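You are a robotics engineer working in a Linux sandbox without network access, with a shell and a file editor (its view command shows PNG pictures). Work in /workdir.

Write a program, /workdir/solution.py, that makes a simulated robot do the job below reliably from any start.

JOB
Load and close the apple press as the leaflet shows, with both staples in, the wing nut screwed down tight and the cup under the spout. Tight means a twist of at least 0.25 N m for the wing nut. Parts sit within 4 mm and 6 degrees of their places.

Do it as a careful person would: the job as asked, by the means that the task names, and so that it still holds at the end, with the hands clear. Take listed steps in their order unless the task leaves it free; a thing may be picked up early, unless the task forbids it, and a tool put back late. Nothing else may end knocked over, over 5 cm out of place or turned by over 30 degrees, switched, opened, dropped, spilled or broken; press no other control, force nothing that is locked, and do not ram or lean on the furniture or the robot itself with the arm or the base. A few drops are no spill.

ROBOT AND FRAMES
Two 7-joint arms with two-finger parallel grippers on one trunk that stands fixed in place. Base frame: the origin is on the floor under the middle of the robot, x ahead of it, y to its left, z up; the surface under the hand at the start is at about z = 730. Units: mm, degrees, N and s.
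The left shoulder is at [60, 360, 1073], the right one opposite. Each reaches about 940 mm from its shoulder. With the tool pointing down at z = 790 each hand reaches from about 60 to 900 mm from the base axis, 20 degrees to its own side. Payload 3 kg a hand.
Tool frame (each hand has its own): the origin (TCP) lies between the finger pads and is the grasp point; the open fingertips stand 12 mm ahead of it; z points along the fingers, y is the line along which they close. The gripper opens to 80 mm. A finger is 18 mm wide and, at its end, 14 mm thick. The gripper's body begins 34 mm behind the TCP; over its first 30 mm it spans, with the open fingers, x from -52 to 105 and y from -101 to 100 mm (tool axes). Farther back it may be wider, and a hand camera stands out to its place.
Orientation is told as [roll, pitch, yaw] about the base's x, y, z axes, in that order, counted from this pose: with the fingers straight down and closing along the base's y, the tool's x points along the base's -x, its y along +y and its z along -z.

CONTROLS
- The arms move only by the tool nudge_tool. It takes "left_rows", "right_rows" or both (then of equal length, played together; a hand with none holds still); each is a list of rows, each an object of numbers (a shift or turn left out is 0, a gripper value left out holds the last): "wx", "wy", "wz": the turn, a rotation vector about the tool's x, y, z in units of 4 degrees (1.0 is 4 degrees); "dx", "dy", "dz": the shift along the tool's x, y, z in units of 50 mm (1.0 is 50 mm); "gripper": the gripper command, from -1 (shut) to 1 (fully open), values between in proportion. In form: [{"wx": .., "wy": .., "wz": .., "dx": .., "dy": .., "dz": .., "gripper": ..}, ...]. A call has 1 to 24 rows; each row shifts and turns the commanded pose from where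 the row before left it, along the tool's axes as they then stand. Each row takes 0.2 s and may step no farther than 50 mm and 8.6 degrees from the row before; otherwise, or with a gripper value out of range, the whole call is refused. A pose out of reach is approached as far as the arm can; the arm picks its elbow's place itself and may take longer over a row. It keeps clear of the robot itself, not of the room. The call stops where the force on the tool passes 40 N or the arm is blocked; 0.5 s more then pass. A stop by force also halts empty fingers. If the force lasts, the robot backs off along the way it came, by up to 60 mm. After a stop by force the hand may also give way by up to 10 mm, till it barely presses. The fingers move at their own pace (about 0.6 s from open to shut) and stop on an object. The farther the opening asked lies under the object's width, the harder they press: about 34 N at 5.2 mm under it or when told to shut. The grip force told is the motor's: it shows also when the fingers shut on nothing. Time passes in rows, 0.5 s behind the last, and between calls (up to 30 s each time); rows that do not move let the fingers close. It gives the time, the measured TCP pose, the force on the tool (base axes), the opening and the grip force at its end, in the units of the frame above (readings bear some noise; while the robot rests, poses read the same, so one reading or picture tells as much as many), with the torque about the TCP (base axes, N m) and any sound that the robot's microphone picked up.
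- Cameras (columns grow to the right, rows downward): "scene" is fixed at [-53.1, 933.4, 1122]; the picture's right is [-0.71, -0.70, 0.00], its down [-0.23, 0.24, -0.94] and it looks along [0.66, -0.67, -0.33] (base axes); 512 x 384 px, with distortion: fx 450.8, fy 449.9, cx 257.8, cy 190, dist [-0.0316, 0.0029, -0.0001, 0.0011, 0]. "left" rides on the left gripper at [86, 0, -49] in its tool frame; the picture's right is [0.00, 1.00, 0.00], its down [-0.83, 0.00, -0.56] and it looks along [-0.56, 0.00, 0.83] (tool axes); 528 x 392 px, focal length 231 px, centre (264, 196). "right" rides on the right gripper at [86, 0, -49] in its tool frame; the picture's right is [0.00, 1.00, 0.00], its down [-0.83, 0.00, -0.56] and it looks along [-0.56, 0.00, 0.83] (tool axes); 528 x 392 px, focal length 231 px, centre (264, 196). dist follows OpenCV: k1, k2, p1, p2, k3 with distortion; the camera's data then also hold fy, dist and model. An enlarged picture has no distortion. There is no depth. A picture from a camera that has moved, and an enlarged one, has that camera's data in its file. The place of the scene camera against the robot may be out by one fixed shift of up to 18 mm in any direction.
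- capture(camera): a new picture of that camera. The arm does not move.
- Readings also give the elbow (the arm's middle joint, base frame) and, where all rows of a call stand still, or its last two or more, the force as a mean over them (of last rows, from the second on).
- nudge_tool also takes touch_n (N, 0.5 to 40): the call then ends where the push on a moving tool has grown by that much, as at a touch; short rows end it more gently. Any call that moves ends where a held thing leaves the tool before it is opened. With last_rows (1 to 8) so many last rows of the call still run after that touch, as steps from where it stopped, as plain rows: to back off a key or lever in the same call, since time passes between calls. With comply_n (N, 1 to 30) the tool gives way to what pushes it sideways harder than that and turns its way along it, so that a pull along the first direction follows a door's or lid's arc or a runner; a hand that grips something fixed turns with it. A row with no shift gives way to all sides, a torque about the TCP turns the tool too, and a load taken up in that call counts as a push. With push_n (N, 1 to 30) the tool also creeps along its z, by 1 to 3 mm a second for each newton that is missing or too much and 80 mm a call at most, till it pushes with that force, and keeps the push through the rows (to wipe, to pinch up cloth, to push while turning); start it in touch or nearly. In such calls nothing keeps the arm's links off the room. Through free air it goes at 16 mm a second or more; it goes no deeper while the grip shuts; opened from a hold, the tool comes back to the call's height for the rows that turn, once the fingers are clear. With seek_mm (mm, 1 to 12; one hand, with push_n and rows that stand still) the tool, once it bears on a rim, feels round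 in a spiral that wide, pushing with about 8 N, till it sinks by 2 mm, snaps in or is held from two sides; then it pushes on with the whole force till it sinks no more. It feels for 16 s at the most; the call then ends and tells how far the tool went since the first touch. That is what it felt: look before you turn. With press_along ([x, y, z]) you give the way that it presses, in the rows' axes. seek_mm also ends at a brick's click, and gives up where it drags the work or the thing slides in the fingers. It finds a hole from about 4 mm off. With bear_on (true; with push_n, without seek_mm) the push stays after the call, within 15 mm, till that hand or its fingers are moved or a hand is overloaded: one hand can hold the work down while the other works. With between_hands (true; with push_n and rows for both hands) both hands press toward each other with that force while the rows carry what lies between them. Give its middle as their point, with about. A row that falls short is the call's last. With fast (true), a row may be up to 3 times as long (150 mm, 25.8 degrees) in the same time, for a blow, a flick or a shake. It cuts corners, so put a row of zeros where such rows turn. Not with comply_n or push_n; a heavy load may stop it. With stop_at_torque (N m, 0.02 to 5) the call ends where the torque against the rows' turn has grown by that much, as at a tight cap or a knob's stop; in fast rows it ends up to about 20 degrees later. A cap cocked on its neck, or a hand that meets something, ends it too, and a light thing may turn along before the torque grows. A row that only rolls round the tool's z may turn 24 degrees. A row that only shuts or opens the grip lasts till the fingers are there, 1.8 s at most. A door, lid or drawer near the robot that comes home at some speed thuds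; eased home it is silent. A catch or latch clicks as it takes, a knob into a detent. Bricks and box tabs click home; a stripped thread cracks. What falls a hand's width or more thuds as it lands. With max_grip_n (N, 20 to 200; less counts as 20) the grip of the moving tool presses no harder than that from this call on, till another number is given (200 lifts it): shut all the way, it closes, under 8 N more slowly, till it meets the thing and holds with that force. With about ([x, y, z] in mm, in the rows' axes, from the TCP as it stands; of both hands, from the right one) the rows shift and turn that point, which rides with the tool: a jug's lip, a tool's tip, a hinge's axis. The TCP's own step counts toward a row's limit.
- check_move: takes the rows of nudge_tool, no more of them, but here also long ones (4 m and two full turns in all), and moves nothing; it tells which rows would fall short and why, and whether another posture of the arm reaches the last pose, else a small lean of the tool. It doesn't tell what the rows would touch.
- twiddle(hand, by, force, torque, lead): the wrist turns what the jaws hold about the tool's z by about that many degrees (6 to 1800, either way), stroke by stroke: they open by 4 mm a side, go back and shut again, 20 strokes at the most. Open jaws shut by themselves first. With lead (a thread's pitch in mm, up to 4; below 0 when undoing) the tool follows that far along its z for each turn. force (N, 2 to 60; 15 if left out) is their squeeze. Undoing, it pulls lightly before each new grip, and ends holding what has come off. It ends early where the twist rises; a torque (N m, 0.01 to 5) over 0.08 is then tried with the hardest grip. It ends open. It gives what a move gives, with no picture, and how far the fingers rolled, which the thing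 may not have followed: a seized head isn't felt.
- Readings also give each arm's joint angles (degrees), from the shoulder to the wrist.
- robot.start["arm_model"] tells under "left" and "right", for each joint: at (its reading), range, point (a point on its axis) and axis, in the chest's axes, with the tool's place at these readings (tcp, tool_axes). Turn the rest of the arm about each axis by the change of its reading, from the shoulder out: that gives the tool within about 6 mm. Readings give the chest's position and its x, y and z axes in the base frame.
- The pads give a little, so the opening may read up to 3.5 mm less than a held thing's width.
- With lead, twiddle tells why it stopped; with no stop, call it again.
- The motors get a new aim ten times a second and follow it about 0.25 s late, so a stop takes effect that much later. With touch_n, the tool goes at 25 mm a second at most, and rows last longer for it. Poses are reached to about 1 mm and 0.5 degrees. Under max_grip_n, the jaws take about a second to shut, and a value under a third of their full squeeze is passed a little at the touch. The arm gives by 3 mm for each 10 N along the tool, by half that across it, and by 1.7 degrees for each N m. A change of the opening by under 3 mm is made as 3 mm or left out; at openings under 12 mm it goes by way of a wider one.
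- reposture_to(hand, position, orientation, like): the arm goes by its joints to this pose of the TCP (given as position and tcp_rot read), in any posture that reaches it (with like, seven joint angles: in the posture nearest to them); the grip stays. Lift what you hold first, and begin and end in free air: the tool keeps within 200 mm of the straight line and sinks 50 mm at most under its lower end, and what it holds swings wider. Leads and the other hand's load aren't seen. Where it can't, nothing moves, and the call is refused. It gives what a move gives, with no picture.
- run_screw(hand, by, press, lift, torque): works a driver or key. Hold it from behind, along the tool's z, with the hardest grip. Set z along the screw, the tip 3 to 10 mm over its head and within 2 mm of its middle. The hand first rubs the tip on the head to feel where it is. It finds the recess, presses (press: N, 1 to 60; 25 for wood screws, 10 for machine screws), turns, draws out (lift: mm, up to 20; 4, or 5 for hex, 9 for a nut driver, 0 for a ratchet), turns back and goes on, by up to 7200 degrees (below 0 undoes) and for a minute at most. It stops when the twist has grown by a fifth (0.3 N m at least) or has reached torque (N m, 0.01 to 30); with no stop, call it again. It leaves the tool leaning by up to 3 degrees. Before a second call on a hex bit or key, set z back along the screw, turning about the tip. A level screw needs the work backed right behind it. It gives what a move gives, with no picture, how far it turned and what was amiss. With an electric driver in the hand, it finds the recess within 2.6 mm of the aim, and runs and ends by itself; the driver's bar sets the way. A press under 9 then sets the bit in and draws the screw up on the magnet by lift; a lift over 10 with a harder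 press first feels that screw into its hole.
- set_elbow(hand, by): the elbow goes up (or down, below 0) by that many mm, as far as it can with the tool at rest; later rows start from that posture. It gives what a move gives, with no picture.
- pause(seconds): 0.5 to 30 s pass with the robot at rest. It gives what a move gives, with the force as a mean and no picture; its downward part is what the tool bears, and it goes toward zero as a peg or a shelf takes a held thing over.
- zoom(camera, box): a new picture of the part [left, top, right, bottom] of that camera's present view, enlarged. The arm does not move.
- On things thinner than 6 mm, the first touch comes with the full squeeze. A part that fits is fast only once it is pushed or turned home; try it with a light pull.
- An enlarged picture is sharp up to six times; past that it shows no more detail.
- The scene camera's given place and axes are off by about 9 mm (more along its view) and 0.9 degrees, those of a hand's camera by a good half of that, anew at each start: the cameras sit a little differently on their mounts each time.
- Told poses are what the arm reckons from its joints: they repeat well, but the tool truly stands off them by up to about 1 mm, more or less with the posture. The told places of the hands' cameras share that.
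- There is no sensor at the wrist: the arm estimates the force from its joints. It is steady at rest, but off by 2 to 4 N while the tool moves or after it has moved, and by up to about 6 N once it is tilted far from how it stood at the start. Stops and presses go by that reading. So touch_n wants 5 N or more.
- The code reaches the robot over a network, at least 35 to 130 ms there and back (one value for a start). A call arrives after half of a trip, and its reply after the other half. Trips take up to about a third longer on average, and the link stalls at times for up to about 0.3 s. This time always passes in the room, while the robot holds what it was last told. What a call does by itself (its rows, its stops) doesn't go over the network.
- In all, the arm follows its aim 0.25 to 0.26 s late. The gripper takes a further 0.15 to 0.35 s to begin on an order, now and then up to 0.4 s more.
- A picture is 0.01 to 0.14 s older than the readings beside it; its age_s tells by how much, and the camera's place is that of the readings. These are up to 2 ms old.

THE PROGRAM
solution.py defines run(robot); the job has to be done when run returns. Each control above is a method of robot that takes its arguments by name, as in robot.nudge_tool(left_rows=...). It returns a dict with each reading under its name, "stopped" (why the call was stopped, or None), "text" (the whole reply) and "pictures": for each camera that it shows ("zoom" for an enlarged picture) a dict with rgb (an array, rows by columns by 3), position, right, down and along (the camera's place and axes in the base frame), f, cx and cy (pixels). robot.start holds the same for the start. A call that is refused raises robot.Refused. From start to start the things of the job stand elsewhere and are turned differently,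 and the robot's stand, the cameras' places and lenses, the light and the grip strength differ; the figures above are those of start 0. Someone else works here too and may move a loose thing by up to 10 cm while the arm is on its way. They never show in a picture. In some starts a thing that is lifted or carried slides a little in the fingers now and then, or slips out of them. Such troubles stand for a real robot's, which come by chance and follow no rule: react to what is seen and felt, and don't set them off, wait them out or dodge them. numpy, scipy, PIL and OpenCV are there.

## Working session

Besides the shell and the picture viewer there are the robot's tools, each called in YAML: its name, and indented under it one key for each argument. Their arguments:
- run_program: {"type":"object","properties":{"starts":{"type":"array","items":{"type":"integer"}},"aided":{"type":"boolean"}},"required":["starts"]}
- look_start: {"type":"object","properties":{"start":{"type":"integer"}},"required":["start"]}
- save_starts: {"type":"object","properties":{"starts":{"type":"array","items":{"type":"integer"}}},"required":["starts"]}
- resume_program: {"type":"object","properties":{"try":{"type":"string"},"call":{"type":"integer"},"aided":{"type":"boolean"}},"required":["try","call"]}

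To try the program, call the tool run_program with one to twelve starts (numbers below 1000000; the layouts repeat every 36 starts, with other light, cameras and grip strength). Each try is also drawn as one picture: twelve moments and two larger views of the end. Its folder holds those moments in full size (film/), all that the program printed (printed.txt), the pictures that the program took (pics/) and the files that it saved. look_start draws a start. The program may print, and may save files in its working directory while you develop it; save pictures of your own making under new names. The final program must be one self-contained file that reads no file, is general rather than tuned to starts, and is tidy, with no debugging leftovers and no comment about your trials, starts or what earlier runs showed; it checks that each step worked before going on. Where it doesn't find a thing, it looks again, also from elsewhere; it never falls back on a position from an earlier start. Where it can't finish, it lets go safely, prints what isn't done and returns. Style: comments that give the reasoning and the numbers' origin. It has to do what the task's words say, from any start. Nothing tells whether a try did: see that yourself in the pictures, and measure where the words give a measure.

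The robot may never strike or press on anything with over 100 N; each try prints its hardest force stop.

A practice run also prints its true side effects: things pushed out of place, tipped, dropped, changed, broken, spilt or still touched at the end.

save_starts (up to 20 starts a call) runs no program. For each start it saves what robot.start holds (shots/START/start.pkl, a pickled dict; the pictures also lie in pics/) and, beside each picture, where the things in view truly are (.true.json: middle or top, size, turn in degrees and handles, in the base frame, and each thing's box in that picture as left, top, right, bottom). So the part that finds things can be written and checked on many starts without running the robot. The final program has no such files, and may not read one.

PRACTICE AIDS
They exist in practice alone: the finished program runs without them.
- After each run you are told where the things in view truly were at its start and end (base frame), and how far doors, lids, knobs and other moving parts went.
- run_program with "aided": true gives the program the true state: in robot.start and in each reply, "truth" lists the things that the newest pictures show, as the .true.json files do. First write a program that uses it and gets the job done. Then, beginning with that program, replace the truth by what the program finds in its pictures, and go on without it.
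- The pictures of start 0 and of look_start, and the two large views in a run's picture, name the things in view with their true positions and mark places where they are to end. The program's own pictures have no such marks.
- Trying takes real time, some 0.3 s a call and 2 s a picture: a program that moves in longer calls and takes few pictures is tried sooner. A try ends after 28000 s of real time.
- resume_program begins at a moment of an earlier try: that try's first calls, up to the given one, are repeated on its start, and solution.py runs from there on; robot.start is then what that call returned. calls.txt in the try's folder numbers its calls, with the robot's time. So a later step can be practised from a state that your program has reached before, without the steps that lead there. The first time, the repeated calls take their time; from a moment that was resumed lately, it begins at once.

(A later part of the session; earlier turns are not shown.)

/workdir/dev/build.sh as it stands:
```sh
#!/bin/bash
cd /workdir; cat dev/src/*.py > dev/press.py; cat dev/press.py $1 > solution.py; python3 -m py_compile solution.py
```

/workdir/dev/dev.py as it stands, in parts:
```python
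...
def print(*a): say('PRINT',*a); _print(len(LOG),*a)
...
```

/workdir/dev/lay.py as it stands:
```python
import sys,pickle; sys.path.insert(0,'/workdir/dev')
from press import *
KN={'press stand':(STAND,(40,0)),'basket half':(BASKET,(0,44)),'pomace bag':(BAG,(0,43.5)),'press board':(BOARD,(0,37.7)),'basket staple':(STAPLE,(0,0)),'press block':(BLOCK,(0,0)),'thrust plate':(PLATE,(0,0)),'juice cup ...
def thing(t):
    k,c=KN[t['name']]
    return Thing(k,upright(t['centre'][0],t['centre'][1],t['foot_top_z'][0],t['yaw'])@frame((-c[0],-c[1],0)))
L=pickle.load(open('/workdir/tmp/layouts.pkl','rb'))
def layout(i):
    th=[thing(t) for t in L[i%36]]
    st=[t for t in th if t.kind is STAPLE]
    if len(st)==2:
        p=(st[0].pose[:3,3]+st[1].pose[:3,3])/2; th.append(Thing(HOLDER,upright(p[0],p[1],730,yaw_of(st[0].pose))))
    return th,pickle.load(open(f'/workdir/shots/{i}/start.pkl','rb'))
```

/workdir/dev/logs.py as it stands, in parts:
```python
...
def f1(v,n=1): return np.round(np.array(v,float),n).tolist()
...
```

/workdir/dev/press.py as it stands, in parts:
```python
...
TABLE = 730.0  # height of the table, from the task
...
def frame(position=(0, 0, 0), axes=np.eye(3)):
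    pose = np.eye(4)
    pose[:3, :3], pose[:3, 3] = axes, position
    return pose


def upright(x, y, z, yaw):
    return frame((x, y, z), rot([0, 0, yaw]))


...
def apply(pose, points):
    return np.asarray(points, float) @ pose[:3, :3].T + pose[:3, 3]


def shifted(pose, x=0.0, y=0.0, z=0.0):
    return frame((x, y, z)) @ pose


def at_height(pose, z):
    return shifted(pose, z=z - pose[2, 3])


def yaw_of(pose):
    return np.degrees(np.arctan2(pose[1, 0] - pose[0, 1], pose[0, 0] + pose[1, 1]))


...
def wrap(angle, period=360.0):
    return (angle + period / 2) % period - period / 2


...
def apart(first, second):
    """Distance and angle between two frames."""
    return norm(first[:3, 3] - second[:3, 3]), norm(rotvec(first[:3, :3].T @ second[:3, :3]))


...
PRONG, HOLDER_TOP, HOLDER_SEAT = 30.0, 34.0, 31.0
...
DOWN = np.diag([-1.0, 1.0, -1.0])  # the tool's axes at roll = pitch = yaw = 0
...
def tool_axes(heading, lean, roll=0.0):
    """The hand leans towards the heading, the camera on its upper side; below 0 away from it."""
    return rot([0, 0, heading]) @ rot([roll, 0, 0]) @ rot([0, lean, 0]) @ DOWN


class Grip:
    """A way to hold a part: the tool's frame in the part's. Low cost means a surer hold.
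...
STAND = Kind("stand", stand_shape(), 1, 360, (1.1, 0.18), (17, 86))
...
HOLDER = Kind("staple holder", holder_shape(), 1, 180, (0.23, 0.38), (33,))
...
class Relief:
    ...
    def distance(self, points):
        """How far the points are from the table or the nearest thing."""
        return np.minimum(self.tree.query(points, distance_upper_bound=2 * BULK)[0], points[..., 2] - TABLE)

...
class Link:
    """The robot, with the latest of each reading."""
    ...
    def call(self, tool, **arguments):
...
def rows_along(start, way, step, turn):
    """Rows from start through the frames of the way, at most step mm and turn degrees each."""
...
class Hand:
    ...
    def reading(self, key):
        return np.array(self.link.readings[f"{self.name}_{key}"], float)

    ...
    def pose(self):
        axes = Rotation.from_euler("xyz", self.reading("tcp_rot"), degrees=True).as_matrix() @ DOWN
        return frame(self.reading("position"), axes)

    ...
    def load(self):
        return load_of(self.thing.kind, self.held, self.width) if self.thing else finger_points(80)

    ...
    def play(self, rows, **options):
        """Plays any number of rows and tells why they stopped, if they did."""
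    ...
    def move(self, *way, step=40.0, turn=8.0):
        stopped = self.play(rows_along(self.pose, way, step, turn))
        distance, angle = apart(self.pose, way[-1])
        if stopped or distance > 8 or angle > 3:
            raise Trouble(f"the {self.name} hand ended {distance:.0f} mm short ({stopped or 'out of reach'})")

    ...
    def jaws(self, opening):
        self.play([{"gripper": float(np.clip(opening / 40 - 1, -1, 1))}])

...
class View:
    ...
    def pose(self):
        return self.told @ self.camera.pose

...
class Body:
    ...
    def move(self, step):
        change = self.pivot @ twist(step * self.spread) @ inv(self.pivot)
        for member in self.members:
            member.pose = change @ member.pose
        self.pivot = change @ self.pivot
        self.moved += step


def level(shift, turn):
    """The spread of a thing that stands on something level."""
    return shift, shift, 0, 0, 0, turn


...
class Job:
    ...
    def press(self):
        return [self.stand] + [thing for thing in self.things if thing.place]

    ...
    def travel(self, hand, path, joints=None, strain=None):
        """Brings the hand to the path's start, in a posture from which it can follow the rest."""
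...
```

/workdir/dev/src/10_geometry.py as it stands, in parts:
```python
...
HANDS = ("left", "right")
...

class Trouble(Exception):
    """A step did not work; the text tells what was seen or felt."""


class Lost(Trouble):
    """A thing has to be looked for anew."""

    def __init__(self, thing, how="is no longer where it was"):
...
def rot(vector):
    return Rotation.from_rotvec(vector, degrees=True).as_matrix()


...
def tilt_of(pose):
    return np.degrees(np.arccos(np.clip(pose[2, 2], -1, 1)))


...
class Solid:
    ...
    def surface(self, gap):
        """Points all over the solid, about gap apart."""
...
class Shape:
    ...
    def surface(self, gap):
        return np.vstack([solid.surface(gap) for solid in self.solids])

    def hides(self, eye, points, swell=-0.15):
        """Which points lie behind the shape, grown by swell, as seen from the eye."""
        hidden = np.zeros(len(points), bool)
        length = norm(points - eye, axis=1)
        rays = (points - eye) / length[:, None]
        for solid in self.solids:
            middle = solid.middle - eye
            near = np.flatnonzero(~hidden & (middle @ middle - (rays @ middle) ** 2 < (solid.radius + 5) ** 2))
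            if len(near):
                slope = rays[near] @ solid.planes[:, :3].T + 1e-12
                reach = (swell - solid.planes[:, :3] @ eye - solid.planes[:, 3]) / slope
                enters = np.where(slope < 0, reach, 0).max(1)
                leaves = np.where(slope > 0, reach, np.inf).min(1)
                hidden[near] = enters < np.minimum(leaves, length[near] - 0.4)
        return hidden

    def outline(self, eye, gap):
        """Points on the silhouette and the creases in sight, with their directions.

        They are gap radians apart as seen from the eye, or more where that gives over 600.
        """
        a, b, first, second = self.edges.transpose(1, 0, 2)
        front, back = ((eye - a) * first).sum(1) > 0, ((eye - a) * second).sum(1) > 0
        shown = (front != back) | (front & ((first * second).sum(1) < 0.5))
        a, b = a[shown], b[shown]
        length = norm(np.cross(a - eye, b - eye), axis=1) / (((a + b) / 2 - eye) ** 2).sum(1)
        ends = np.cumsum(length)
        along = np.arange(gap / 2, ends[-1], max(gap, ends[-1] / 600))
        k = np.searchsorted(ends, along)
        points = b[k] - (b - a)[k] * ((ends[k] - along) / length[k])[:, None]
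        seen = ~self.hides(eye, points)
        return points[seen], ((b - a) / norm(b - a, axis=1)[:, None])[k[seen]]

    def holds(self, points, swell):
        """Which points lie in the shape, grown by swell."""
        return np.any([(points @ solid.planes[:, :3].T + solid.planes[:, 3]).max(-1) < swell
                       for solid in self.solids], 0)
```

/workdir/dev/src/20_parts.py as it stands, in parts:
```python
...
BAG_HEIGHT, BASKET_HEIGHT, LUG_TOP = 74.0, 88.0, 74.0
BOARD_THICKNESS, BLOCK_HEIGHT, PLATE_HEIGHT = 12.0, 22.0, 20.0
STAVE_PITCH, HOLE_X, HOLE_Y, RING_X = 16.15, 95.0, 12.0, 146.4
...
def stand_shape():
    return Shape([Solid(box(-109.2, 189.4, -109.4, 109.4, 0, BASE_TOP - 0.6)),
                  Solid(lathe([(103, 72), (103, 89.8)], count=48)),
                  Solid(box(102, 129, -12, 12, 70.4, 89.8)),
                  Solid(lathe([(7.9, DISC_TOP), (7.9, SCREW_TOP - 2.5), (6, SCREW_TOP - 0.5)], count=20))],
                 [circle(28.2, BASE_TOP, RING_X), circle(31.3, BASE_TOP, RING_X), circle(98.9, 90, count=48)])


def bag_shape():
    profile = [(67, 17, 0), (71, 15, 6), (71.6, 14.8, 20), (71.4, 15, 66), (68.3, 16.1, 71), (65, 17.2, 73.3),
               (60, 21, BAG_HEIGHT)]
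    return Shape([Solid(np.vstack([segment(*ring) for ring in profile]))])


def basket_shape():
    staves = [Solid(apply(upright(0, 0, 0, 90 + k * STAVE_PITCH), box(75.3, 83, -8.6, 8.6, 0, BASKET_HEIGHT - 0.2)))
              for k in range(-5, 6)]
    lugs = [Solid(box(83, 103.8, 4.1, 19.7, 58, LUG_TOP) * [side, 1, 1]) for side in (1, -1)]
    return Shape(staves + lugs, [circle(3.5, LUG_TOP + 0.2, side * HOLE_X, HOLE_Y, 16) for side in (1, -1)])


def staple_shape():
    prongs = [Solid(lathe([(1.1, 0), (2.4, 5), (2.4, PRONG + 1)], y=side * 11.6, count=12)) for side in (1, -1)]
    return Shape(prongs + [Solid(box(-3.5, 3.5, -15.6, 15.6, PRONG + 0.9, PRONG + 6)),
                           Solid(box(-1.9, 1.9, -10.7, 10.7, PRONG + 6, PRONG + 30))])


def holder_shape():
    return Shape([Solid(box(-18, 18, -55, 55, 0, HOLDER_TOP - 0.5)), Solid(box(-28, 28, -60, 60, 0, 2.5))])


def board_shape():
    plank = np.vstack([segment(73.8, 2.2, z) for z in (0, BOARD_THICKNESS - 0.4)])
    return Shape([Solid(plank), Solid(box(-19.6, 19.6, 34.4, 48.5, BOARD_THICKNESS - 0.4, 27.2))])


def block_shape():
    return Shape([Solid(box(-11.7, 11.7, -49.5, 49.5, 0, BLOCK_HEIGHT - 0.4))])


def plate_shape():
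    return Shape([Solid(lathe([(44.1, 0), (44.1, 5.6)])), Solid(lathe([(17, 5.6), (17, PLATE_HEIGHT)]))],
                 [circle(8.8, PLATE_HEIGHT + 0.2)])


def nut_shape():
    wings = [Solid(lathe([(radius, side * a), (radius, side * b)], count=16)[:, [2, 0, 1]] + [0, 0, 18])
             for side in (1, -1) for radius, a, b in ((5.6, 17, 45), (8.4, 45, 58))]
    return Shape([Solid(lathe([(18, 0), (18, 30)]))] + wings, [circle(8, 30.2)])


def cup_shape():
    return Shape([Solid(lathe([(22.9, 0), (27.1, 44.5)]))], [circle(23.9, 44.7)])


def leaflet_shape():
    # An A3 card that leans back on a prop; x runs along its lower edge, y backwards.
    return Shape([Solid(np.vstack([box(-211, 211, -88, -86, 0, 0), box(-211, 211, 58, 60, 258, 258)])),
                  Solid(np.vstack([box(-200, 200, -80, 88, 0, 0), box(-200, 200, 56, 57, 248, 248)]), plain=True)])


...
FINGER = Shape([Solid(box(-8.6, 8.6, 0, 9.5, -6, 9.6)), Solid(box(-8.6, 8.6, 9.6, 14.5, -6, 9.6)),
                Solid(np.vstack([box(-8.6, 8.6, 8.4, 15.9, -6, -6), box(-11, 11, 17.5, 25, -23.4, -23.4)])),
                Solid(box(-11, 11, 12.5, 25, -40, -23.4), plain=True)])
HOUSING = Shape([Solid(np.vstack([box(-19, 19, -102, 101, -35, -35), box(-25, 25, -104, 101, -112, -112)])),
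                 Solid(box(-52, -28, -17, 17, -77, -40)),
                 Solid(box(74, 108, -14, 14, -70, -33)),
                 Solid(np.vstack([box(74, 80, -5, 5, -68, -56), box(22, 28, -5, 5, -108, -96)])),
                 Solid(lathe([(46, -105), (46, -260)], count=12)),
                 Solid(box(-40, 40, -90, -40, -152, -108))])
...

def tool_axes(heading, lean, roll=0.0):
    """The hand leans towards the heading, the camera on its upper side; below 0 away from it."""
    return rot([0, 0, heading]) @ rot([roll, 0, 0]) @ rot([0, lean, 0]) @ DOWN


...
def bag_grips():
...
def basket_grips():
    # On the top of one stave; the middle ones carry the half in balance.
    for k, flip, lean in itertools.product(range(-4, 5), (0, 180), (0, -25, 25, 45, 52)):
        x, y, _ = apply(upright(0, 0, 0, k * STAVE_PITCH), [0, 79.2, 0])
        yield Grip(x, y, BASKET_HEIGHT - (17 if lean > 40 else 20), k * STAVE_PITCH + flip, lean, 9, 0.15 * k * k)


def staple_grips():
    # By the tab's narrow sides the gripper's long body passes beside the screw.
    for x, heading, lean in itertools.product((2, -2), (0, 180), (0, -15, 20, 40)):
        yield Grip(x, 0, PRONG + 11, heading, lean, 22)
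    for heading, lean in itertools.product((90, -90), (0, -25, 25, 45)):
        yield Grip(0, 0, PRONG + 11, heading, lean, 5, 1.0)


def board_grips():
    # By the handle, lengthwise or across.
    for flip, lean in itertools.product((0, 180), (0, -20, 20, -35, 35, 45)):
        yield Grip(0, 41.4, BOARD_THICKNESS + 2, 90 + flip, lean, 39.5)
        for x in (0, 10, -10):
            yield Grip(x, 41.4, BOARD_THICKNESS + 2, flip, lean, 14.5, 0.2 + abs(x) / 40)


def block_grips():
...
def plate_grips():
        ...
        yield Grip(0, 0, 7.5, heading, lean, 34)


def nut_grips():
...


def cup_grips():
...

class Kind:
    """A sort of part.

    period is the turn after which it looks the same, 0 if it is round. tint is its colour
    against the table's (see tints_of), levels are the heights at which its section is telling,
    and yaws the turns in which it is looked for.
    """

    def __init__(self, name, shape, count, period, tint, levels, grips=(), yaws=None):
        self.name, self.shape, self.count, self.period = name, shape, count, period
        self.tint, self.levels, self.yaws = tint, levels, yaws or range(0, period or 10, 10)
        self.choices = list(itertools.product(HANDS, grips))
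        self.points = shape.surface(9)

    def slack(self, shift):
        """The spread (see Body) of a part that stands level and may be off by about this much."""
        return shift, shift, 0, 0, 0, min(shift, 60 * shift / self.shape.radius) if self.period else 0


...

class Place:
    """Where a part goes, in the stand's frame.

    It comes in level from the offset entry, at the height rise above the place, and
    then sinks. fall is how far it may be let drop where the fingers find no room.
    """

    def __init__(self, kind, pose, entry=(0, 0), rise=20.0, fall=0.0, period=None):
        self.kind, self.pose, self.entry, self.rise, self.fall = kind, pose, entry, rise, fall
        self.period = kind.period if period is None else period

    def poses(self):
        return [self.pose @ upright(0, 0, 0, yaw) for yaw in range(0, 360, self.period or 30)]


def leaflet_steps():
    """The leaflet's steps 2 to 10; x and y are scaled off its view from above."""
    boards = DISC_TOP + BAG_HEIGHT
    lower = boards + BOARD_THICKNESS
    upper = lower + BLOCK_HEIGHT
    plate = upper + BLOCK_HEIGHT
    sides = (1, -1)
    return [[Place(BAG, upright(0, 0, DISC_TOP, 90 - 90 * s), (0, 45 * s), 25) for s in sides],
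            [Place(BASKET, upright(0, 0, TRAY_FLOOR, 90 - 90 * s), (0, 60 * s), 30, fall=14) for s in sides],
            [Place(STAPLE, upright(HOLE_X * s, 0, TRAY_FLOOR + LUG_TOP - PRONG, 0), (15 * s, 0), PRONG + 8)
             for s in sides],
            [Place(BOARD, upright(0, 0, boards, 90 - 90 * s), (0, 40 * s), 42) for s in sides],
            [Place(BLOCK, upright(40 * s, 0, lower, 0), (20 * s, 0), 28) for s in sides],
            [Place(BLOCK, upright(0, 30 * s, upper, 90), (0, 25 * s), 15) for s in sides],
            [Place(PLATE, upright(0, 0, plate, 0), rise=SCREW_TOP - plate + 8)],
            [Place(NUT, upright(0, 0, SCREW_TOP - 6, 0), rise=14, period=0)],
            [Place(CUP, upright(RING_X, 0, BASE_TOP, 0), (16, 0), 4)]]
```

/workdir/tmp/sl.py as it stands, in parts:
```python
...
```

```bash
cd /workdir && export OMP_NUM_THREADS=1 OPENBLAS_NUM_THREADS=1
cat > tmp/sl2.py <<'E'
import sys,pickle,glob; sys.path.insert(0,'/workdir/dev')
from logs import *
from press import Rotation
def tool(r,h): return frame(r[h+'_position'],Rotation.from_euler('xyz',r[h+'_tcp_rot'],degrees=True).as_matrix()@DOWN)
for f in sorted(glob.glob('/workdir/runs/%s*/log.pkl'%sys.argv[1])):
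    LOG=pickle.load(open(f,'rb'))[0]; out=[]; last=None
    for i,(t,a,r) in enumerate(LOG):
        if t=='nudge_tool' and any('gripper' in x for k in a if k.endswith('rows') for x in a[k]): 
            last=None
        if t!='capture' or 'truth' not in r: continue
        h=a['camera']
        if r[h+'_grip_force']<8: last=None; continue
        T=tool(r,h); c=[x for x in r['truth'] if x['name'] in KN and x['name'] not in('press stand','staple holder','leaflet') and norm(x['centre']-T[:3,3])<75 and x['foot_top_z'][0]>745]
        if not c: continue
        x=min(c,key=lambda x:norm(x['centre']-T[:3,3])) if last is None else min(c,key=lambda x:norm(apply(inv(T),x['centre'])-last[0]))
        p=apply(inv(T),x['centre']); yaw=wrap(x['yaw']-yaw_of(T@frame(axes=DOWN)))
        if last is not None and (norm(p-last[0])>2.2 or abs(x['tilt']-last[1])>3): out.append((i+1,x['name'],f1(p-last[0]),last[1],x['tilt']))
        last=(p,x['tilt'])
    print(f.split('/')[-2],*out,sep='\n    ')
E
python3 tmp/sl2.py 01[89]; python3 - <<'E'
import sys; sys.path.insert(0,'/workdir/dev')
from lay import *
for i in range(0,36):
    th,_=layout(i); s=[t for t in th if t.kind is STAND][0]; h=[t for t in th if t.kind is HOLDER]
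    print(i,np.round(s.pose[:2,3]),round(yaw_of(s.pose)),np.round(h[0].pose[:2,3]) if h else '',end=' | ')
print(); print([(t['name'],t['size']) for t in L[0]])
E
```

```text
0 [592. 179.] -92 [632. 644.] | 1 [661. 275.] 170 [657. 792.] | 2 [686. 154.] 179 [674. 689.] | 3 [445. 199.] 171 [646. 648.] | 4 [538.  89.] -8 [615. 561.] | 5 [552. 322.] -87 [548. 770.] | 6 [472. 161.] -175 [620. 650.] | 7 [585. 175.] -90 [672. 634.] | 8 [596. 153.] 94 [640. 672.] | 9 [623. 279.] -88 [594. 736.] | 10 [526. 258.] -6 [694. 724.] | 11 [585. 117.] -90 [588. 584.] | 12 [502. 220.] -88 [618. 670.] | 13 [532. 279.] -172 [602. 748.] | 14 [613. 241.] -90 [634. 654.] | 15 [637. 104.] -172 [584. 579.] | 16 [453. 192.] -4 [610. 618.] | 17 [480. 113.] -175 [638. 550.] | 18 [585. 275.] -90 [547. 650.] | 19 [630. 254.] -168 [531. 682.] | 20 [397. 154.] -16  | 21 [479. 257.] 170 [542. 743.] | 22 [585. 126.] -89 [710. 584.] | 23 [678. 191.] -175 [509. 631.] | 24 [629. 250.] 3 [769. 710.] | 25 [605. 246.] -89 [507. 668.] | 26 [588. 327.] -88 [487. 758.] | 27 [591. 189.] 94 [516. 622.] | 28 [598. 283.] -93 [733. 727.] | 29 [635. 125.] -90 [680. 537.] | 30 [420. 175.] 7 [648. 652.] | 31 [565. 203.] 2 [754. 692.] | 32 [546. 146.] 2 [587. 602.] | 33 [673. 222.] -88 [660. 662.] | 34 [624. 241.] -93 [569. 661.] | 35 [616. 186.] -89 [730. 492.] | 
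[('press stand', [300.0, 220.0, 248.0]), ('basket half', [208.0, 81.0, 88.0]), ('pomace bag', [140.0, 57.0, 74.0]), ('press board', [147.0, 71.0, 28.0]), ('basket staple', [8.0, 32.0, 60.0]), ('press block', [24.0, 100.0, 22.0]), ('press block', [24.0, 100.0, 22.0]), ('basket half', [208.0, 81.0, 88.0]), ('pomace bag', [140.0, 57.0, 74.0]), ('press board', [147.0, 71.0, 28.0]), ('basket staple', [8.0, 32.0, 60.0]), ('press block', [24.0, 100.0, 22.0]), ('press block', [24.0, 100.0, 22.0]), ('thrust plate', [88.0, 88.0, 20.0]), ('juice cup', [54.0, 51.0, 44.0]), ('wing nut', [116.0, 36.0, 30.0])]Traceback (most recent call last):
  File "/workdir/tmp/sl2.py", line 12, in <module>
    if r[h+'_grip_force']<8: last=None; continue
       ~^^^^^^^^^^^^^^^^^
KeyError: 'right_grip_force'
```

```bash
cd /workdir && export OMP_NUM_THREADS=1 OPENBLAS_NUM_THREADS=1 && python3 - <<'E'
import re
s=open('tmp/sl2.py').read()
s=s.replace("last=None\n    for i,(t,a,r) in enumerate(LOG):","last=None; R={}\n    for i,(t,a,r) in enumerate(LOG):\n        R.update(r); r={**R,'truth':r.get('truth',[])}")
s=s.replace("if r[h+'_grip_force']<8","if r.get(h+'_grip_force',0)<8")
open('tmp/sl2.py','w').write(s)
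E
python3 tmp/sl2.py 01[89]; python3 - <<'E'
import pickle
L=pickle.load(open('/workdir/runs/019_start43/log.pkl','rb'))[0]
c=[x for x in L if x[0]=='capture'][20]; print(c[2].keys()); print(c[2]['truth'][0])
c=[x for x in L if x[0]=='check_move'][3]; print(c[2]['text'][:600])
E
```

```text
018_start40
018_start41
018_start42
018_start43
    (105, 'basket half', [2.5, 2.9, -8.5], 0, 9)
    (107, 'basket half', [-1.8, -1.8, 1.6], 9, 7)
018_start44
    (139, 'basket half', [0.7, 0.3, 3.5], 1, 3)
018_start45
    (244, 'press board', [-2.5, 5.6, 0.8], 0, 1)
018_start47
018_start48
    (320, 'press board', [-17.8, 31.4, -6.2], 0, 0)
019_start39
019_start41
    (145, 'basket half', [-3.1, -1.7, 1.3], 0, 4)
    (147, 'basket half', [0.7, 0.2, -0.7], 4, 0)
    (420, 'press board', [2.4, 1.1, 0.3], 0, 1)
019_start43
019_start47
    (233, 'basket staple', [-1.6, 0.2, -1.8], 1, 4)
    (241, 'basket staple', [-0.3, -0.8, 0.3], 4, 10)
dict_keys(['stopped', 'text', 'taken', 'truth', 'pictures'])
{'name': 'press stand', 'centre': [585.0, 135.0, 854.0], 'size': [300.0, 220.0, 248.0], 'yaw': -90.0, 'tilt': 0, 'foot_top_z': [730.0, 978.0]}
every row is in reach
```

```bash
cd /workdir && cat > dev/exp_hand.py <<'E'

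# ======================================================= DEV ONLY
def f1(v,n=1): return np.round(np.array(v,float),n).tolist()
def run(robot):
    job=Job(Link(robot)); L,R=job.hands['left'],job.hands['right']; link=L.link
    for h in (L,R): h.move(at_height(h.pose, TABLE + 370))
    P=np.array([500,0,1080.])
    def test(name,TL,TR,wl,wr):
        wait=lambda T,s: shifted(T@frame((0,0,-70)),y=s*150)
        job.travel(L,[wait(TL,1)]); job.travel(R,[wait(TR,-1)])
        L.jaws(wl); R.jaws(wr)
        L.move(TL); R.move(TR@frame((0,0,-70)))
        print(name,'joints',f1(L.joints,0),f1(R.joints,0))
        r=link.call('check_move',right_rows=rows_along(R.pose,[TR],10,5)); print('  check:',r['text'][:300])
        for back in (40,25,12,6,0):
            st=R.play(rows_along(R.pose,[TR@frame((0,0,-back))],5,5),touch_n=7)
            print('  ',back,st,f1(apart(R.pose,TR)),f1(apart(L.pose,TL)),f1(R.reading('wrist_force')),f1(L.reading('wrist_force')))
            if st: break
        link.call('capture',camera='scene'); link.call('capture',camera='right'); link.call('capture',camera='left')
        L.move(TL@frame((0,0,-70))); R.move(TR@frame((0,0,-70)))
        L.move(wait(TL,1)); R.move(wait(TR,-1))
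    # staple: R holds tab, L holds bridge
    TR=frame(P,tool_axes(90,-45)); part=TR@inv(Grip(0,0,PRONG+11,0,0,22).tool)
    TL=frame(apply(part,(8,0,PRONG-3)),tool_axes(-90,-45))
    test('V',TL,TR,31,48)
    # crossed closing axes, facing each other
    TR=frame(P,tool_axes(-90,80)); TL=frame(P+[0,14,0],tool_axes(90,80))@upright(0,0,0,90)
    test('face',TL,TR,52,76)
E
./dev/build.sh dev/exp_hand.py && echo ok
```

```text
ok
```

run_program:
  starts: [3]

```text
start 3: the program ran to its end; ended at 66 s after 48 calls; force stops 0; side effects: none; picture: runs/020_start3/film.png
truly, at the start (base frame, mm): press stand middle [405.0, 205.0, 854.0], turned 171.0 degrees; basket half middle [409.0, 539.0, 774.0], turned -81.0 degrees; pomace bag middle [876.0, 292.0, 767.0], turned -150.0 degrees; press board middle [643.0, -98.0, 744.0], turned -99.0 degrees; basket staple middle [677.0, 644.0, 764.0], turned -96.0 degrees; press block middle [385.0, -64.0, 741.0], turned 169.0 degrees; press block middle [671.0, -249.0, 741.0], turned 137.0 degrees; basket half middle [594.0, 468.0, 774.0], turned -115.0 degrees; pomace bag middle [792.0, 487.0, 767.0], turned 94.0 degrees; press board middle [764.0, -52.0, 744.0], turned -88.0 degrees; basket staple middle [615.0, 651.0, 764.0], turned -96.0 degrees; press block middle [625.0, 99.0, 741.0], turned -175.0 degrees; press block middle [385.0, -220.0, 741.0], turned 164.0 degrees; thrust plate middle [551.0, -292.0, 740.0], turned 153.0 degrees; juice cup middle [590.0, 786.0, 752.0], turned 38.0 degrees; wing nut middle [769.0, -270.0, 745.0], turned -82.0 degrees
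truly, at the end (base frame, mm): press stand middle [405.0, 205.0, 854.0], turned 171.0 degrees; basket half middle [409.0, 539.0, 774.0], turned -81.0 degrees; pomace bag middle [876.0, 292.0, 767.0], turned -150.0 degrees; press board middle [643.0, -98.0, 744.0], turned -99.0 degrees; basket staple middle [677.0, 644.0, 764.0], turned -96.0 degrees; press block middle [385.0, -64.0, 741.0], turned 169.0 degrees; press block middle [671.0, -249.0, 741.0], turned 137.0 degrees; basket half middle [594.0, 468.0, 774.0], turned -115.0 degrees; pomace bag middle [792.0, 487.0, 767.0], turned 94.0 degrees; press board middle [764.0, -52.0, 744.0], turned -88.0 degrees; basket staple middle [615.0, 651.0, 764.0], turned -96.0 degrees; press block middle [625.0, 99.0, 741.0], turned -175.0 degrees; press block middle [385.0, -220.0, 741.0], turned 164.0 degrees; thrust plate middle [551.0, -292.0, 740.0], turned 153.0 degrees; juice cup middle [590.0, 786.0, 752.0], turned 38.0 degrees; wing nut middle [769.0, -270.0, 745.0], turned -82.0 degrees
V joints [51.0, -6.0, -21.0, 133.0, 58.0, 43.0, -101.0] [52.0, -13.0, -24.0, 132.0, 48.0, 48.0, -92.0]
  check: every row is in reach
   40 None [40.0, 0.5] [0.6, 0.1] [-2.0, -1.9, 0.8] [-0.3, 2.0, 0.1]
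   25 None [25.0, 0.2] [0.5, 0.2] [-1.3, -0.1, -0.8] [-0.2, 2.0, 0.0]
   12 None [12.1, 0.3] [0.6, 0.1] [-1.7, -0.8, 0.2] [-0.2, 2.0, 0.1]
   6 None [6.2, 0.3] [0.5, 0.1] [-2.0, -0.4, 0.7] [-0.2, 1.9, 0.0]
   0 None [0.8, 0.3] [0.5, 0.2] [-0.6, -1.5, -0.6] [-0.2, 2.1, 0.1]
face joints [46.0, -1.0, -24.0, 136.0, 99.0, 67.0, -45.0] [13.0, -5.0, 2.0, 139.0, 93.0, 73.0, 47.0]
  check: every row is in reach
   40 None [39.7, 0.5] [1.1, 0.2] [-3.0, -2.1, 0.3] [1.1, 1.1, -0.3]
   25 None [25.1, 0.2] [1.3, 0.3] [-3.7, -1.2, 0.0] [0.0, 2.6, -0.3]
   12 None [11.9, 0.3] [1.1, 0.3] [-3.4, -2.0, 0.6] [0.2, 2.0, -0.4]
   6 None [5.9, 0.5] [1.1, 0.2] [-3.6, -2.2, 0.5] [0.3, 1.9, -0.5]
   0 None [0.9, 0.3] [1.1, 0.2] [-3.3, -1.8, -0.2] [0.2, 2.0, -0.8]
```

```bash
cd /workdir && ls runs/020_start3/pics | tail -20; python3 - <<'E'
import cv2,glob,numpy as np
fs=sorted(glob.glob('/workdir/runs/020_start3/pics/*.png')); print(len(fs))
ims=[cv2.resize(cv2.imread(f),(528,392)) for f in fs[-6:]]
cv2.imwrite('/workdir/tmp/a.png',np.vstack([np.hstack(ims[:3]),np.hstack(ims[3:])]))
E
```

```text
000_left.json
000_left.png
000_right.json
000_right.png
000_scene.json
000_scene.png
023_scene.json
023_scene.png
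024_right.json
024_right.png
025_left.json
025_left.png
050_scene.json
050_scene.png
051_right.json
051_right.png
052_left.json
052_left.png
9
```

View /workdir/tmp/a.png

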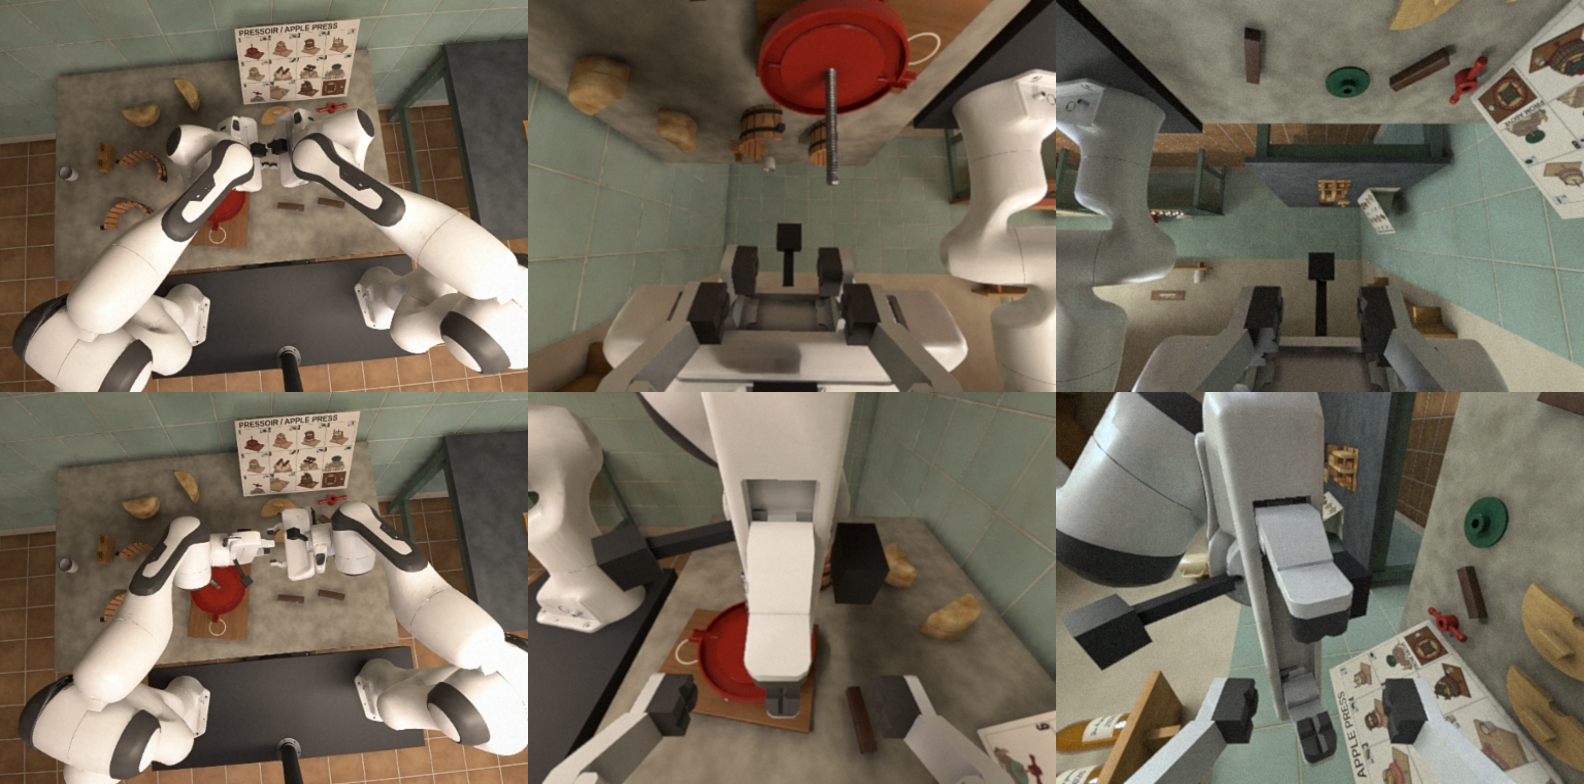

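```bash
cd /workdir && export OMP_NUM_THREADS=1 OPENBLAS_NUM_THREADS=1
cat > tmp/tr.py <<'E'
import sys,pickle,glob; sys.path.insert(0,'/workdir/dev')
from logs import *
LOG=load(sys.argv[1])[0]; names=sys.argv[2].split(','); last={}
lo,hi=(int(sys.argv[3]),int(sys.argv[4])) if len(sys.argv)>3 else (0,1e9)
st=None
for i,(t,a,r) in enumerate(LOG):
    tr=r.get('truth') or []
    for x in tr:
        if x['name']=='press stand': st=thing(x).pose
    if t!='capture' or st is None or not lo<=i<=hi: continue
    row=sorted((x['name'].split()[-1],f1(apply(inv(st),x['centre']),0),round(wrap(x['yaw']-yaw_of(st),180)),x['tilt']) for x in tr if any(n in x['name'] for n in names) and norm(apply(inv(st),x['centre'])[:2])<130)
    if row and row!=last: print(i+1,*[f'{a}{b}{c}/{d}' for a,b,c,d in row]); last=row
E
python3 tmp/tr.py 019_start47 bag,half 60 280; echo; python3 tmp/tr.py 019_start43 bag,half,staple,board,block,plate,nut,cup 740 800;  python3 tmp/tr.py 019_start41 bag,half,staple,board,block,plate,nut,cup 930 975 | tail -1
```

```text
63 bag[-0.0, -89.0, 139.0]0/1
65 bag[-2.0, -42.0, 141.0]0/2
73 bag[-1.0, -43.0, 117.0]0/0
93 bag[-1.0, -43.0, 117.0]0/0 bag[-1.0, 86.0, 140.0]-1/3
95 bag[-1.0, -43.0, 117.0]0/0 bag[0.0, 41.0, 141.0]0/2
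103 bag[-1.0, -43.0, 117.0]0/0 bag[-1.0, 40.0, 141.0]1/2
110 bag[-3.0, 38.0, 117.0]2/0 bag[-1.0, -43.0, 117.0]0/0
130 bag[-3.0, 38.0, 117.0]2/0 bag[-1.0, -43.0, 117.0]0/0 half[-2.0, -108.0, 149.0]2/0
132 bag[-3.0, 38.0, 117.0]2/0 bag[-1.0, -43.0, 117.0]0/0 half[-0.0, -44.0, 150.0]0/0
140 bag[-3.0, 38.0, 117.0]2/0 bag[-2.0, -40.0, 117.0]1/0 half[-1.0, -44.0, 120.0]1/0
160 bag[-3.0, 38.0, 117.0]2/0 bag[-2.0, -40.0, 117.0]1/0 half[-1.0, -44.0, 120.0]1/0 half[0.0, 104.0, 150.0]0/1
162 bag[-3.0, 38.0, 117.0]2/0 bag[-2.0, -40.0, 117.0]1/0 half[-1.0, -44.0, 120.0]1/0 half[-1.0, 43.0, 150.0]1/0
170 bag[-3.0, 38.0, 117.0]2/0 bag[-2.0, -40.0, 117.0]1/0 half[-2.0, 43.0, 120.0]0/0 half[-1.0, -45.0, 120.0]1/0
233 bag[-3.0, 38.0, 117.0]2/0 bag[-2.0, -40.0, 117.0]1/0 half[-2.0, -45.0, 121.0]1/1 half[-2.0, 43.0, 120.0]0/1
241 bag[-3.0, 38.0, 117.0]2/0 bag[-2.0, -40.0, 117.0]1/0 half[-4.0, 43.0, 121.0]0/1 half[-2.0, -45.0, 121.0]1/1
247 bag[-3.0, 38.0, 117.0]2/0 bag[-2.0, -40.0, 117.0]1/0 half[-4.0, 43.0, 121.0]1/1 half[-3.0, -45.0, 121.0]0/1
255 bag[-3.0, 38.0, 117.0]2/0 bag[-2.0, -40.0, 117.0]1/0 half[-5.0, 43.0, 121.0]1/1 half[-4.0, -45.0, 121.0]0/1
263 bag[-4.0, 38.0, 117.0]0/0 bag[-2.0, -40.0, 117.0]1/0 half[-8.0, 44.0, 122.0]0/2 half[-6.0, -45.0, 122.0]0/2
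276 bag[-6.0, 37.0, 117.0]-2/0 bag[-3.0, -40.0, 117.0]1/0 half[-10.0, 42.0, 123.0]-1/2 half[-7.0, -45.0, 122.0]0/2

743 bag[1.0, 42.0, 117.0]-1/0 bag[2.0, -40.0, 117.0]-1/0 block[-42.0, 0.0, 177.0]-1/0 block[-1.0, -30.0, 199.0]89/0 block[-1.0, 30.0, 199.0]-90/0 block[39.0, -1.0, 177.0]0/0 board[-2.0, -37.0, 168.0]1/0 board[-1.0, 38.0, 168.0]-1/0 half[-1.0, -43.0, 120.0]0/0 half[0.0, 44.0, 120.0]0/0 nut[0.0, 0.0, 245.0]-62/0 plate[0.0, -1.0, 220.0]-36/0 staple[-95.0, 0.0, 150.0]-1/0 staple[95.0, 0.0, 150.0]-2/0
756 bag[1.0, 42.0, 117.0]-1/0 bag[2.0, -40.0, 117.0]-1/0 block[-42.0, 0.0, 177.0]-1/0 block[-1.0, -30.0, 199.0]89/0 block[-1.0, 30.0, 199.0]-90/0 block[39.0, -1.0, 177.0]0/0 board[-2.0, -37.0, 168.0]1/0 board[-1.0, 37.0, 168.0]-1/0 half[-1.0, -43.0, 120.0]0/0 half[0.0, 44.0, 120.0]0/0 nut[0.0, 0.0, 245.0]-62/0 plate[0.0, -1.0, 220.0]-36/0 staple[-95.0, 0.0, 150.0]-1/0 staple[95.0, 0.0, 150.0]-2/0
937 bag[-2.0, 42.0, 117.0]1/0 bag[-1.0, -43.0, 117.0]0/0 block[-42.0, -1.0, 177.0]0/0 block[-2.0, -30.0, 199.0]-89/0 block[-2.0, 30.0, 199.0]-90/0 block[38.0, -1.0, 177.0]0/0 board[-1.0, -40.0, 168.0]0/0 board[-1.0, 35.0, 168.0]1/0 half[-1.0, -46.0, 120.0]0/0 half[-1.0, 42.0, 120.0]1/0 nut[-0.0, -1.0, 245.0]29/0 plate[-1.0, -1.0, 220.0]-35/0 staple[-96.0, -3.0, 150.0]-4/0 staple[93.0, 0.0, 150.0]-2/0
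```

```bash
cd /workdir && cp -r dev/src dev/src_v1
python3 - <<'E'
import re
p='/workdir/dev/src/10_geometry.py'; s=open(p).read()
a=s.index("    def hides(self, eye, points, swell=-0.15):"); b=s.index("    def outline(self, eye, gap):")
s=s[:a]+'''    def reach(self, eye, rays, swell):
        """How far each ray from the eye gets before it meets the shape, grown by swell."""
        reach = np.full(len(rays), np.inf)
        for solid in self.solids:
            middle = solid.middle - eye
            near = np.flatnonzero(middle @ middle - (rays @ middle) ** 2 < (solid.radius + 5) ** 2)
            if len(near):
                slope = rays[near] @ solid.planes[:, :3].T + 1e-12
                cuts = (swell - solid.planes[:, :3] @ eye - solid.planes[:, 3]) / slope
                enters = np.where(slope < 0, cuts, 0).max(1)
                leaves = np.where(slope > 0, cuts, np.inf).min(1)
                reach[near] = np.minimum(reach[near], np.where(enters < leaves, enters, np.inf))
        return reach

'''+s[b:]
s=s.replace('''        seen = ~self.hides(eye, points)
''','''        distance = norm(points - eye, axis=1)
        seen = self.reach(eye, (points - eye) / distance[:, None], -0.15) > distance - 0.4
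''')
s=s.replace('''class Trouble(Exception):
    """A step did not work; the text tells what was seen or felt."""


class Lost(Trouble):
    """A thing has to be looked for anew."""
''','''class Trouble(Exception):
    """A step did not work; the text tells what was seen or felt."""


class Lost(Trouble):
    """A thing has to be looked for anew."""
''')
open(p,'w').write(s)

p='/workdir/dev/src/20_parts.py'; s=open(p).read()
s=s.replace('''def tool_axes(heading''','''def in_hand(points, opening, swell):
    """Which points, in the tool's frame, lie in the gripper, grown by swell."""
    folded = np.c_[points[:, 0], np.abs(points[:, 1]) - opening / 2, points[:, 2]]
    return HOUSING.holds(points, swell) | FINGER.holds(folded, swell)


def tool_axes(heading''')
s=s.replace('''    # On the top of one stave; the middle ones carry the half in balance.
    for k, flip, lean in itertools.product(range(-4, 5), (0, 180), (0, -25, 25, 45, 52)):
        x, y, _ = apply(upright(0, 0, 0, k * STAVE_PITCH), [0, 79.2, 0])
        yield Grip(x, y, BASKET_HEIGHT - (17 if lean > 40 else 20), k * STAVE_PITCH + flip, lean, 9, 0.15 * k * k)
''','''    # On the top of one stave; the middle ones carry the half in balance. At the press
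    # only 10 mm of it stand above the bag, so the shallow grip is for taking it from there.
    for k, flip, lean in itertools.product(range(-4, 5), (0, 180), (0, -25, 25, 45, 52)):
        x, y, _ = apply(upright(0, 0, 0, k * STAVE_PITCH), [0, 79.2, 0])
        for depth, cost in ((15, 0), (8.5, 2)):
            yield Grip(x, y, BASKET_HEIGHT - depth, k * STAVE_PITCH + flip, lean, 9, cost + 0.15 * k * k)
''')
s=s.replace('''    # By the tab's narrow sides the gripper's long body passes beside the screw.
    for x, heading, lean in itertools.product((2, -2), (0, 180), (0, -15, 20, 40)):
        yield Grip(x, 0, PRONG + 11, heading, lean, 22)
''','''    # By the tab's narrow sides the gripper's long body passes beside the screw.
    # The more the hand leans, the less of the prongs its camera sees.
    for (x, tip), heading, lean in itertools.product(((2, 11), (-2, 11), (0, 16)), (0, 180), (0, -15, -30, 20, 40)):
        yield Grip(x, 0, PRONG + tip, heading, lean, 22, max(lean, 0) / 40 + (tip - 11) / 20)
''')
a=s.index("class Kind:"); b=s.index("class Place:")
s=s[:a]+'''def pinches(spots, tip, heading, width, roll=0.0):
    """Grips on a part that has tipped over, at spots which leave room for the other hand."""
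    return [Grip(x, y, tip, heading + flip, lean, width, roll=roll * np.cos(np.radians(flip)))
            for (x, y), flip, lean in itertools.product(spots, (0, 180), (0, -20, 20, 40))]


class Rest:
    """A way for a part to lie on something level; turn takes it there from upright.

    period is the turn about the vertical after which it looks the same, 0 if it is round, and
    levels are the heights at which its section is telling. The grips are given as it lies.
    """

    def __init__(self, shape, turn, period, levels, grips=()):
        axes = rot(turn)
        self.frame = frame((0, 0, -(shape.corners @ axes[2]).min()), axes)
        self.centred = shifted(self.frame, *-(axes @ shape.middle)[:2])
        self.period, self.levels, self.choices = period, levels, list(itertools.product(HANDS, grips))
        for grip in grips if any(turn) else ():
            grip.tool = grip.seated = inv(self.frame) @ grip.tool

    def at(self, x, y, z, yaw):
        """The part's frame when it lies like this, its middle over a point."""
        return upright(x, y, z, yaw) @ self.centred

    def tilt(self, pose):
        return tilt_of(pose @ inv(self.frame))


class Kind:
    """A sort of part. tint is its colour against the table's (see tints_of); its first rest is upright."""

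    def __init__(self, name, shape, count, tint, upright_rest, *other_rests):
        self.name, self.shape, self.count, self.tint = name, shape, count, tint
        self.upright = Rest(shape, (0, 0, 0), *upright_rest)
        self.rests = [self.upright] + [Rest(shape, *rest) for rest in other_rests]
        self.points = shape.surface(9)


FINGERTIP = Kind("finger", FINGER, 2, None, (360, ()))
GRIPPER = Kind("gripper", HOUSING, 2, None, (360, ()))
STAND = Kind("stand", stand_shape(), 1, (1.1, 0.18), (360, (17, 86)))
LEAFLET = Kind("leaflet", leaflet_shape(), 1, None, (360, (2,)))
HOLDER = Kind("staple holder", holder_shape(), 1, (0.23, 0.38), (180, (33,)))
BAG = Kind("bag", bag_shape(), 2, (0.12, 0.26), (360, (25, 62), bag_grips()),
           ((90, 0, 0), 180, (20,), pinches([(30, -37), (-30, -37)], 18, 0, BAG_HEIGHT)),
           ((-90, 0, 0), 180, (54,), pinches([(30, 37), (-30, 37)], 27, 0, BAG_HEIGHT)))
BASKET = Kind("basket half", basket_shape(), 2, (0.25, 0.25), (360, (40, 86), basket_grips()),
              ((-90, 0, 0), 360, (6, 72), pinches([(79, 25)], 64, 90, 10, 9) + pinches([(-79, 25)], 64, 90, 10, -9)),
              ((90, 0, 0), 360, (10, 74)),
              ((0, 180, 0), 360, (40, 86), list(basket_grips())))
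STAPLE = Kind("staple", staple_shape(), 2, (0.25, 0.6), (180, (PRONG + 3,), staple_grips()),
              ((0, 90, 0), 360, (5,), pinches([(PRONG - 1, 0)], 1, 0, 31)))
BOARD = Kind("board", board_shape(), 2, (0.15, 0.29), (360, (11,), board_grips()),
             ((154, 0, 0), 360, (22,), pinches([(0, -37)], 13, 0, 72, -13)))
BLOCK = Kind("block", block_shape(), 4, (0.25, 0.15), (180, (21,), block_grips()),
             ((0, 90, 0), 180, (23,), pinches([(11, 34), (11, -34)], 4, 90, BLOCK_HEIGHT)))
PLATE = Kind("thrust plate", plate_shape(), 1, (-0.55, 0.13), (0, (5,), plate_grips()), ((180, 0, 0), 0, (19,)))
NUT = Kind("wing nut", nut_shape(), 1, (0.9, 0.08), (180, (18,), nut_grips()),
           ((90, 0, 0), 360, (18,), pinches([(33, -18), (-33, -18)], 7, 0, 11) + pinches([(50, -18), (-50, -18)], 7, 0, 17)),
           ((180, 0, 0), 180, (12,), pinches([(33, 0), (-33, 0)], 2, 0, 11)))
CUP = Kind("cup", cup_shape(), 1, (-0.02, -0.07), (0, (43,), cup_grips()),
           ((0, 84.6, 0), 360, (25,), pinches([(13, 0)], 14, 0, 49)),
           ((0, 180, 0), 0, (43,), [grip for heading in (0, 60, 120) for grip in pinches([(0, 0)], 27, heading, 48)]))


class Thing:
    """A part and where it is believed to be; place is set once it sits on the press."""

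    def __init__(self, kind, pose):
        self.kind, self.pose, self.place, self.detours = kind, pose, None, 0

    def middle(self):
        return apply(self.pose, self.kind.shape.middle)

    @property
    def rest(self):
        return min(self.kind.rests, key=lambda rest: rest.tilt(self.pose))

    def slack(self, shift):
        """The spread (see Body) if it may be off by about this much. What lies level is kept level."""
        turn, askew = min(shift, 60 * shift / self.kind.shape.radius), self.rest.tilt(self.pose) > 0.01
        return shift, shift, askew, askew, askew, turn if self.rest.period or askew else 0

    def reach(self, eye, rays):
        """How far each ray from the eye gets before it comes within 1 mm of the thing."""
        reach = np.full(len(rays), np.inf)
        near = norm(np.cross(rays, self.middle() - eye), axis=1) < self.kind.shape.radius + 1
        if near.any():
            reach[near] = self.kind.shape.reach(apply(inv(self.pose), eye), rays[near] @ self.pose[:3, :3], 1.0)
        return reach


def fingers_at(tool, opening):
    return [Thing(FINGERTIP, tool @ upright(0, 0, 0, yaw) @ frame((0, opening / 2, 0))) for yaw in (0, 180)]


'''+s[b:]
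s=s.replace("self.period = kind.period if period is None else period","self.period = kind.upright.period if period is None else period")
s=s.replace("(0, 60 * s), 30, fall=14)","(0, 60 * s), 30, fall=8)")
open(p,'w').write(s)
E
grep -n "period\|\.choices\|\.levels\|\.yaws\|\.slack\|\.hides" dev/src/[3-6]*.py | cut -c1-160
```

```text
dev/src/30_planning.py:260:        gives = self.gives(goals, kind.choices, Relief([thing for thing in things if thing not in parts]))
dev/src/30_planning.py:261:        takes = dict(zip(parts, self.takes([part.pose for part in parts], kind.choices, Relief(things))))
dev/src/30_planning.py:355:                 for spot in spots for yaw in range(0, kind.period or 30, 30)]
dev/src/50_vision.py:115:                seen[seen] = ~other.hides(eye, points[seen])
dev/src/50_vision.py:300:    poses = [upright(0, 0, 0, yaw) @ frame(-kind.shape.middle * [1, 1, 0]) for yaw in kind.yaws]
dev/src/50_vision.py:308:    for z in kind.levels:
dev/src/50_vision.py:314:        scores += np.array([cv2.matchTemplate(maps, one, cv2.TM_CCORR) for one in stencils]) / len(kind.levels)
dev/src/50_vision.py:331:        search(views, Body([guess], level(5 + kind.shape.radius / 15, 6 if kind.period else 0)), known)
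dev/src/50_vision.py:335:            refine(views, [Body([thing], level(4, 4 if kind.period else 0))], known)
dev/src/60_job.py:106:            if (locate(views, thing, self.things, [thing.kind.slack(3)]) or 0) < SEEN:
dev/src/60_job.py:114:                bodies = [Body([thing], thing.kind.slack(5)) for thing in self.things if not thing.place]
dev/src/60_job.py:120:                if (locate(views, staple, self.things, [STAPLE.slack(1)]) or 0) > GONE:
dev/src/60_job.py:125:        share = locate(views, thing, self.things, [thing.kind.slack(3), thing.kind.slack(12)])
dev/src/60_job.py:149:            turn = norm(rotvec(own[:3, :3])) if place.period else tilt_of(own)
dev/src/60_job.py:174:        if (locate([hand.look()], Thing(thing.kind, thing.pose), self.others(thing), [thing.kind.slack(2)]) or 1) < GONE:
```

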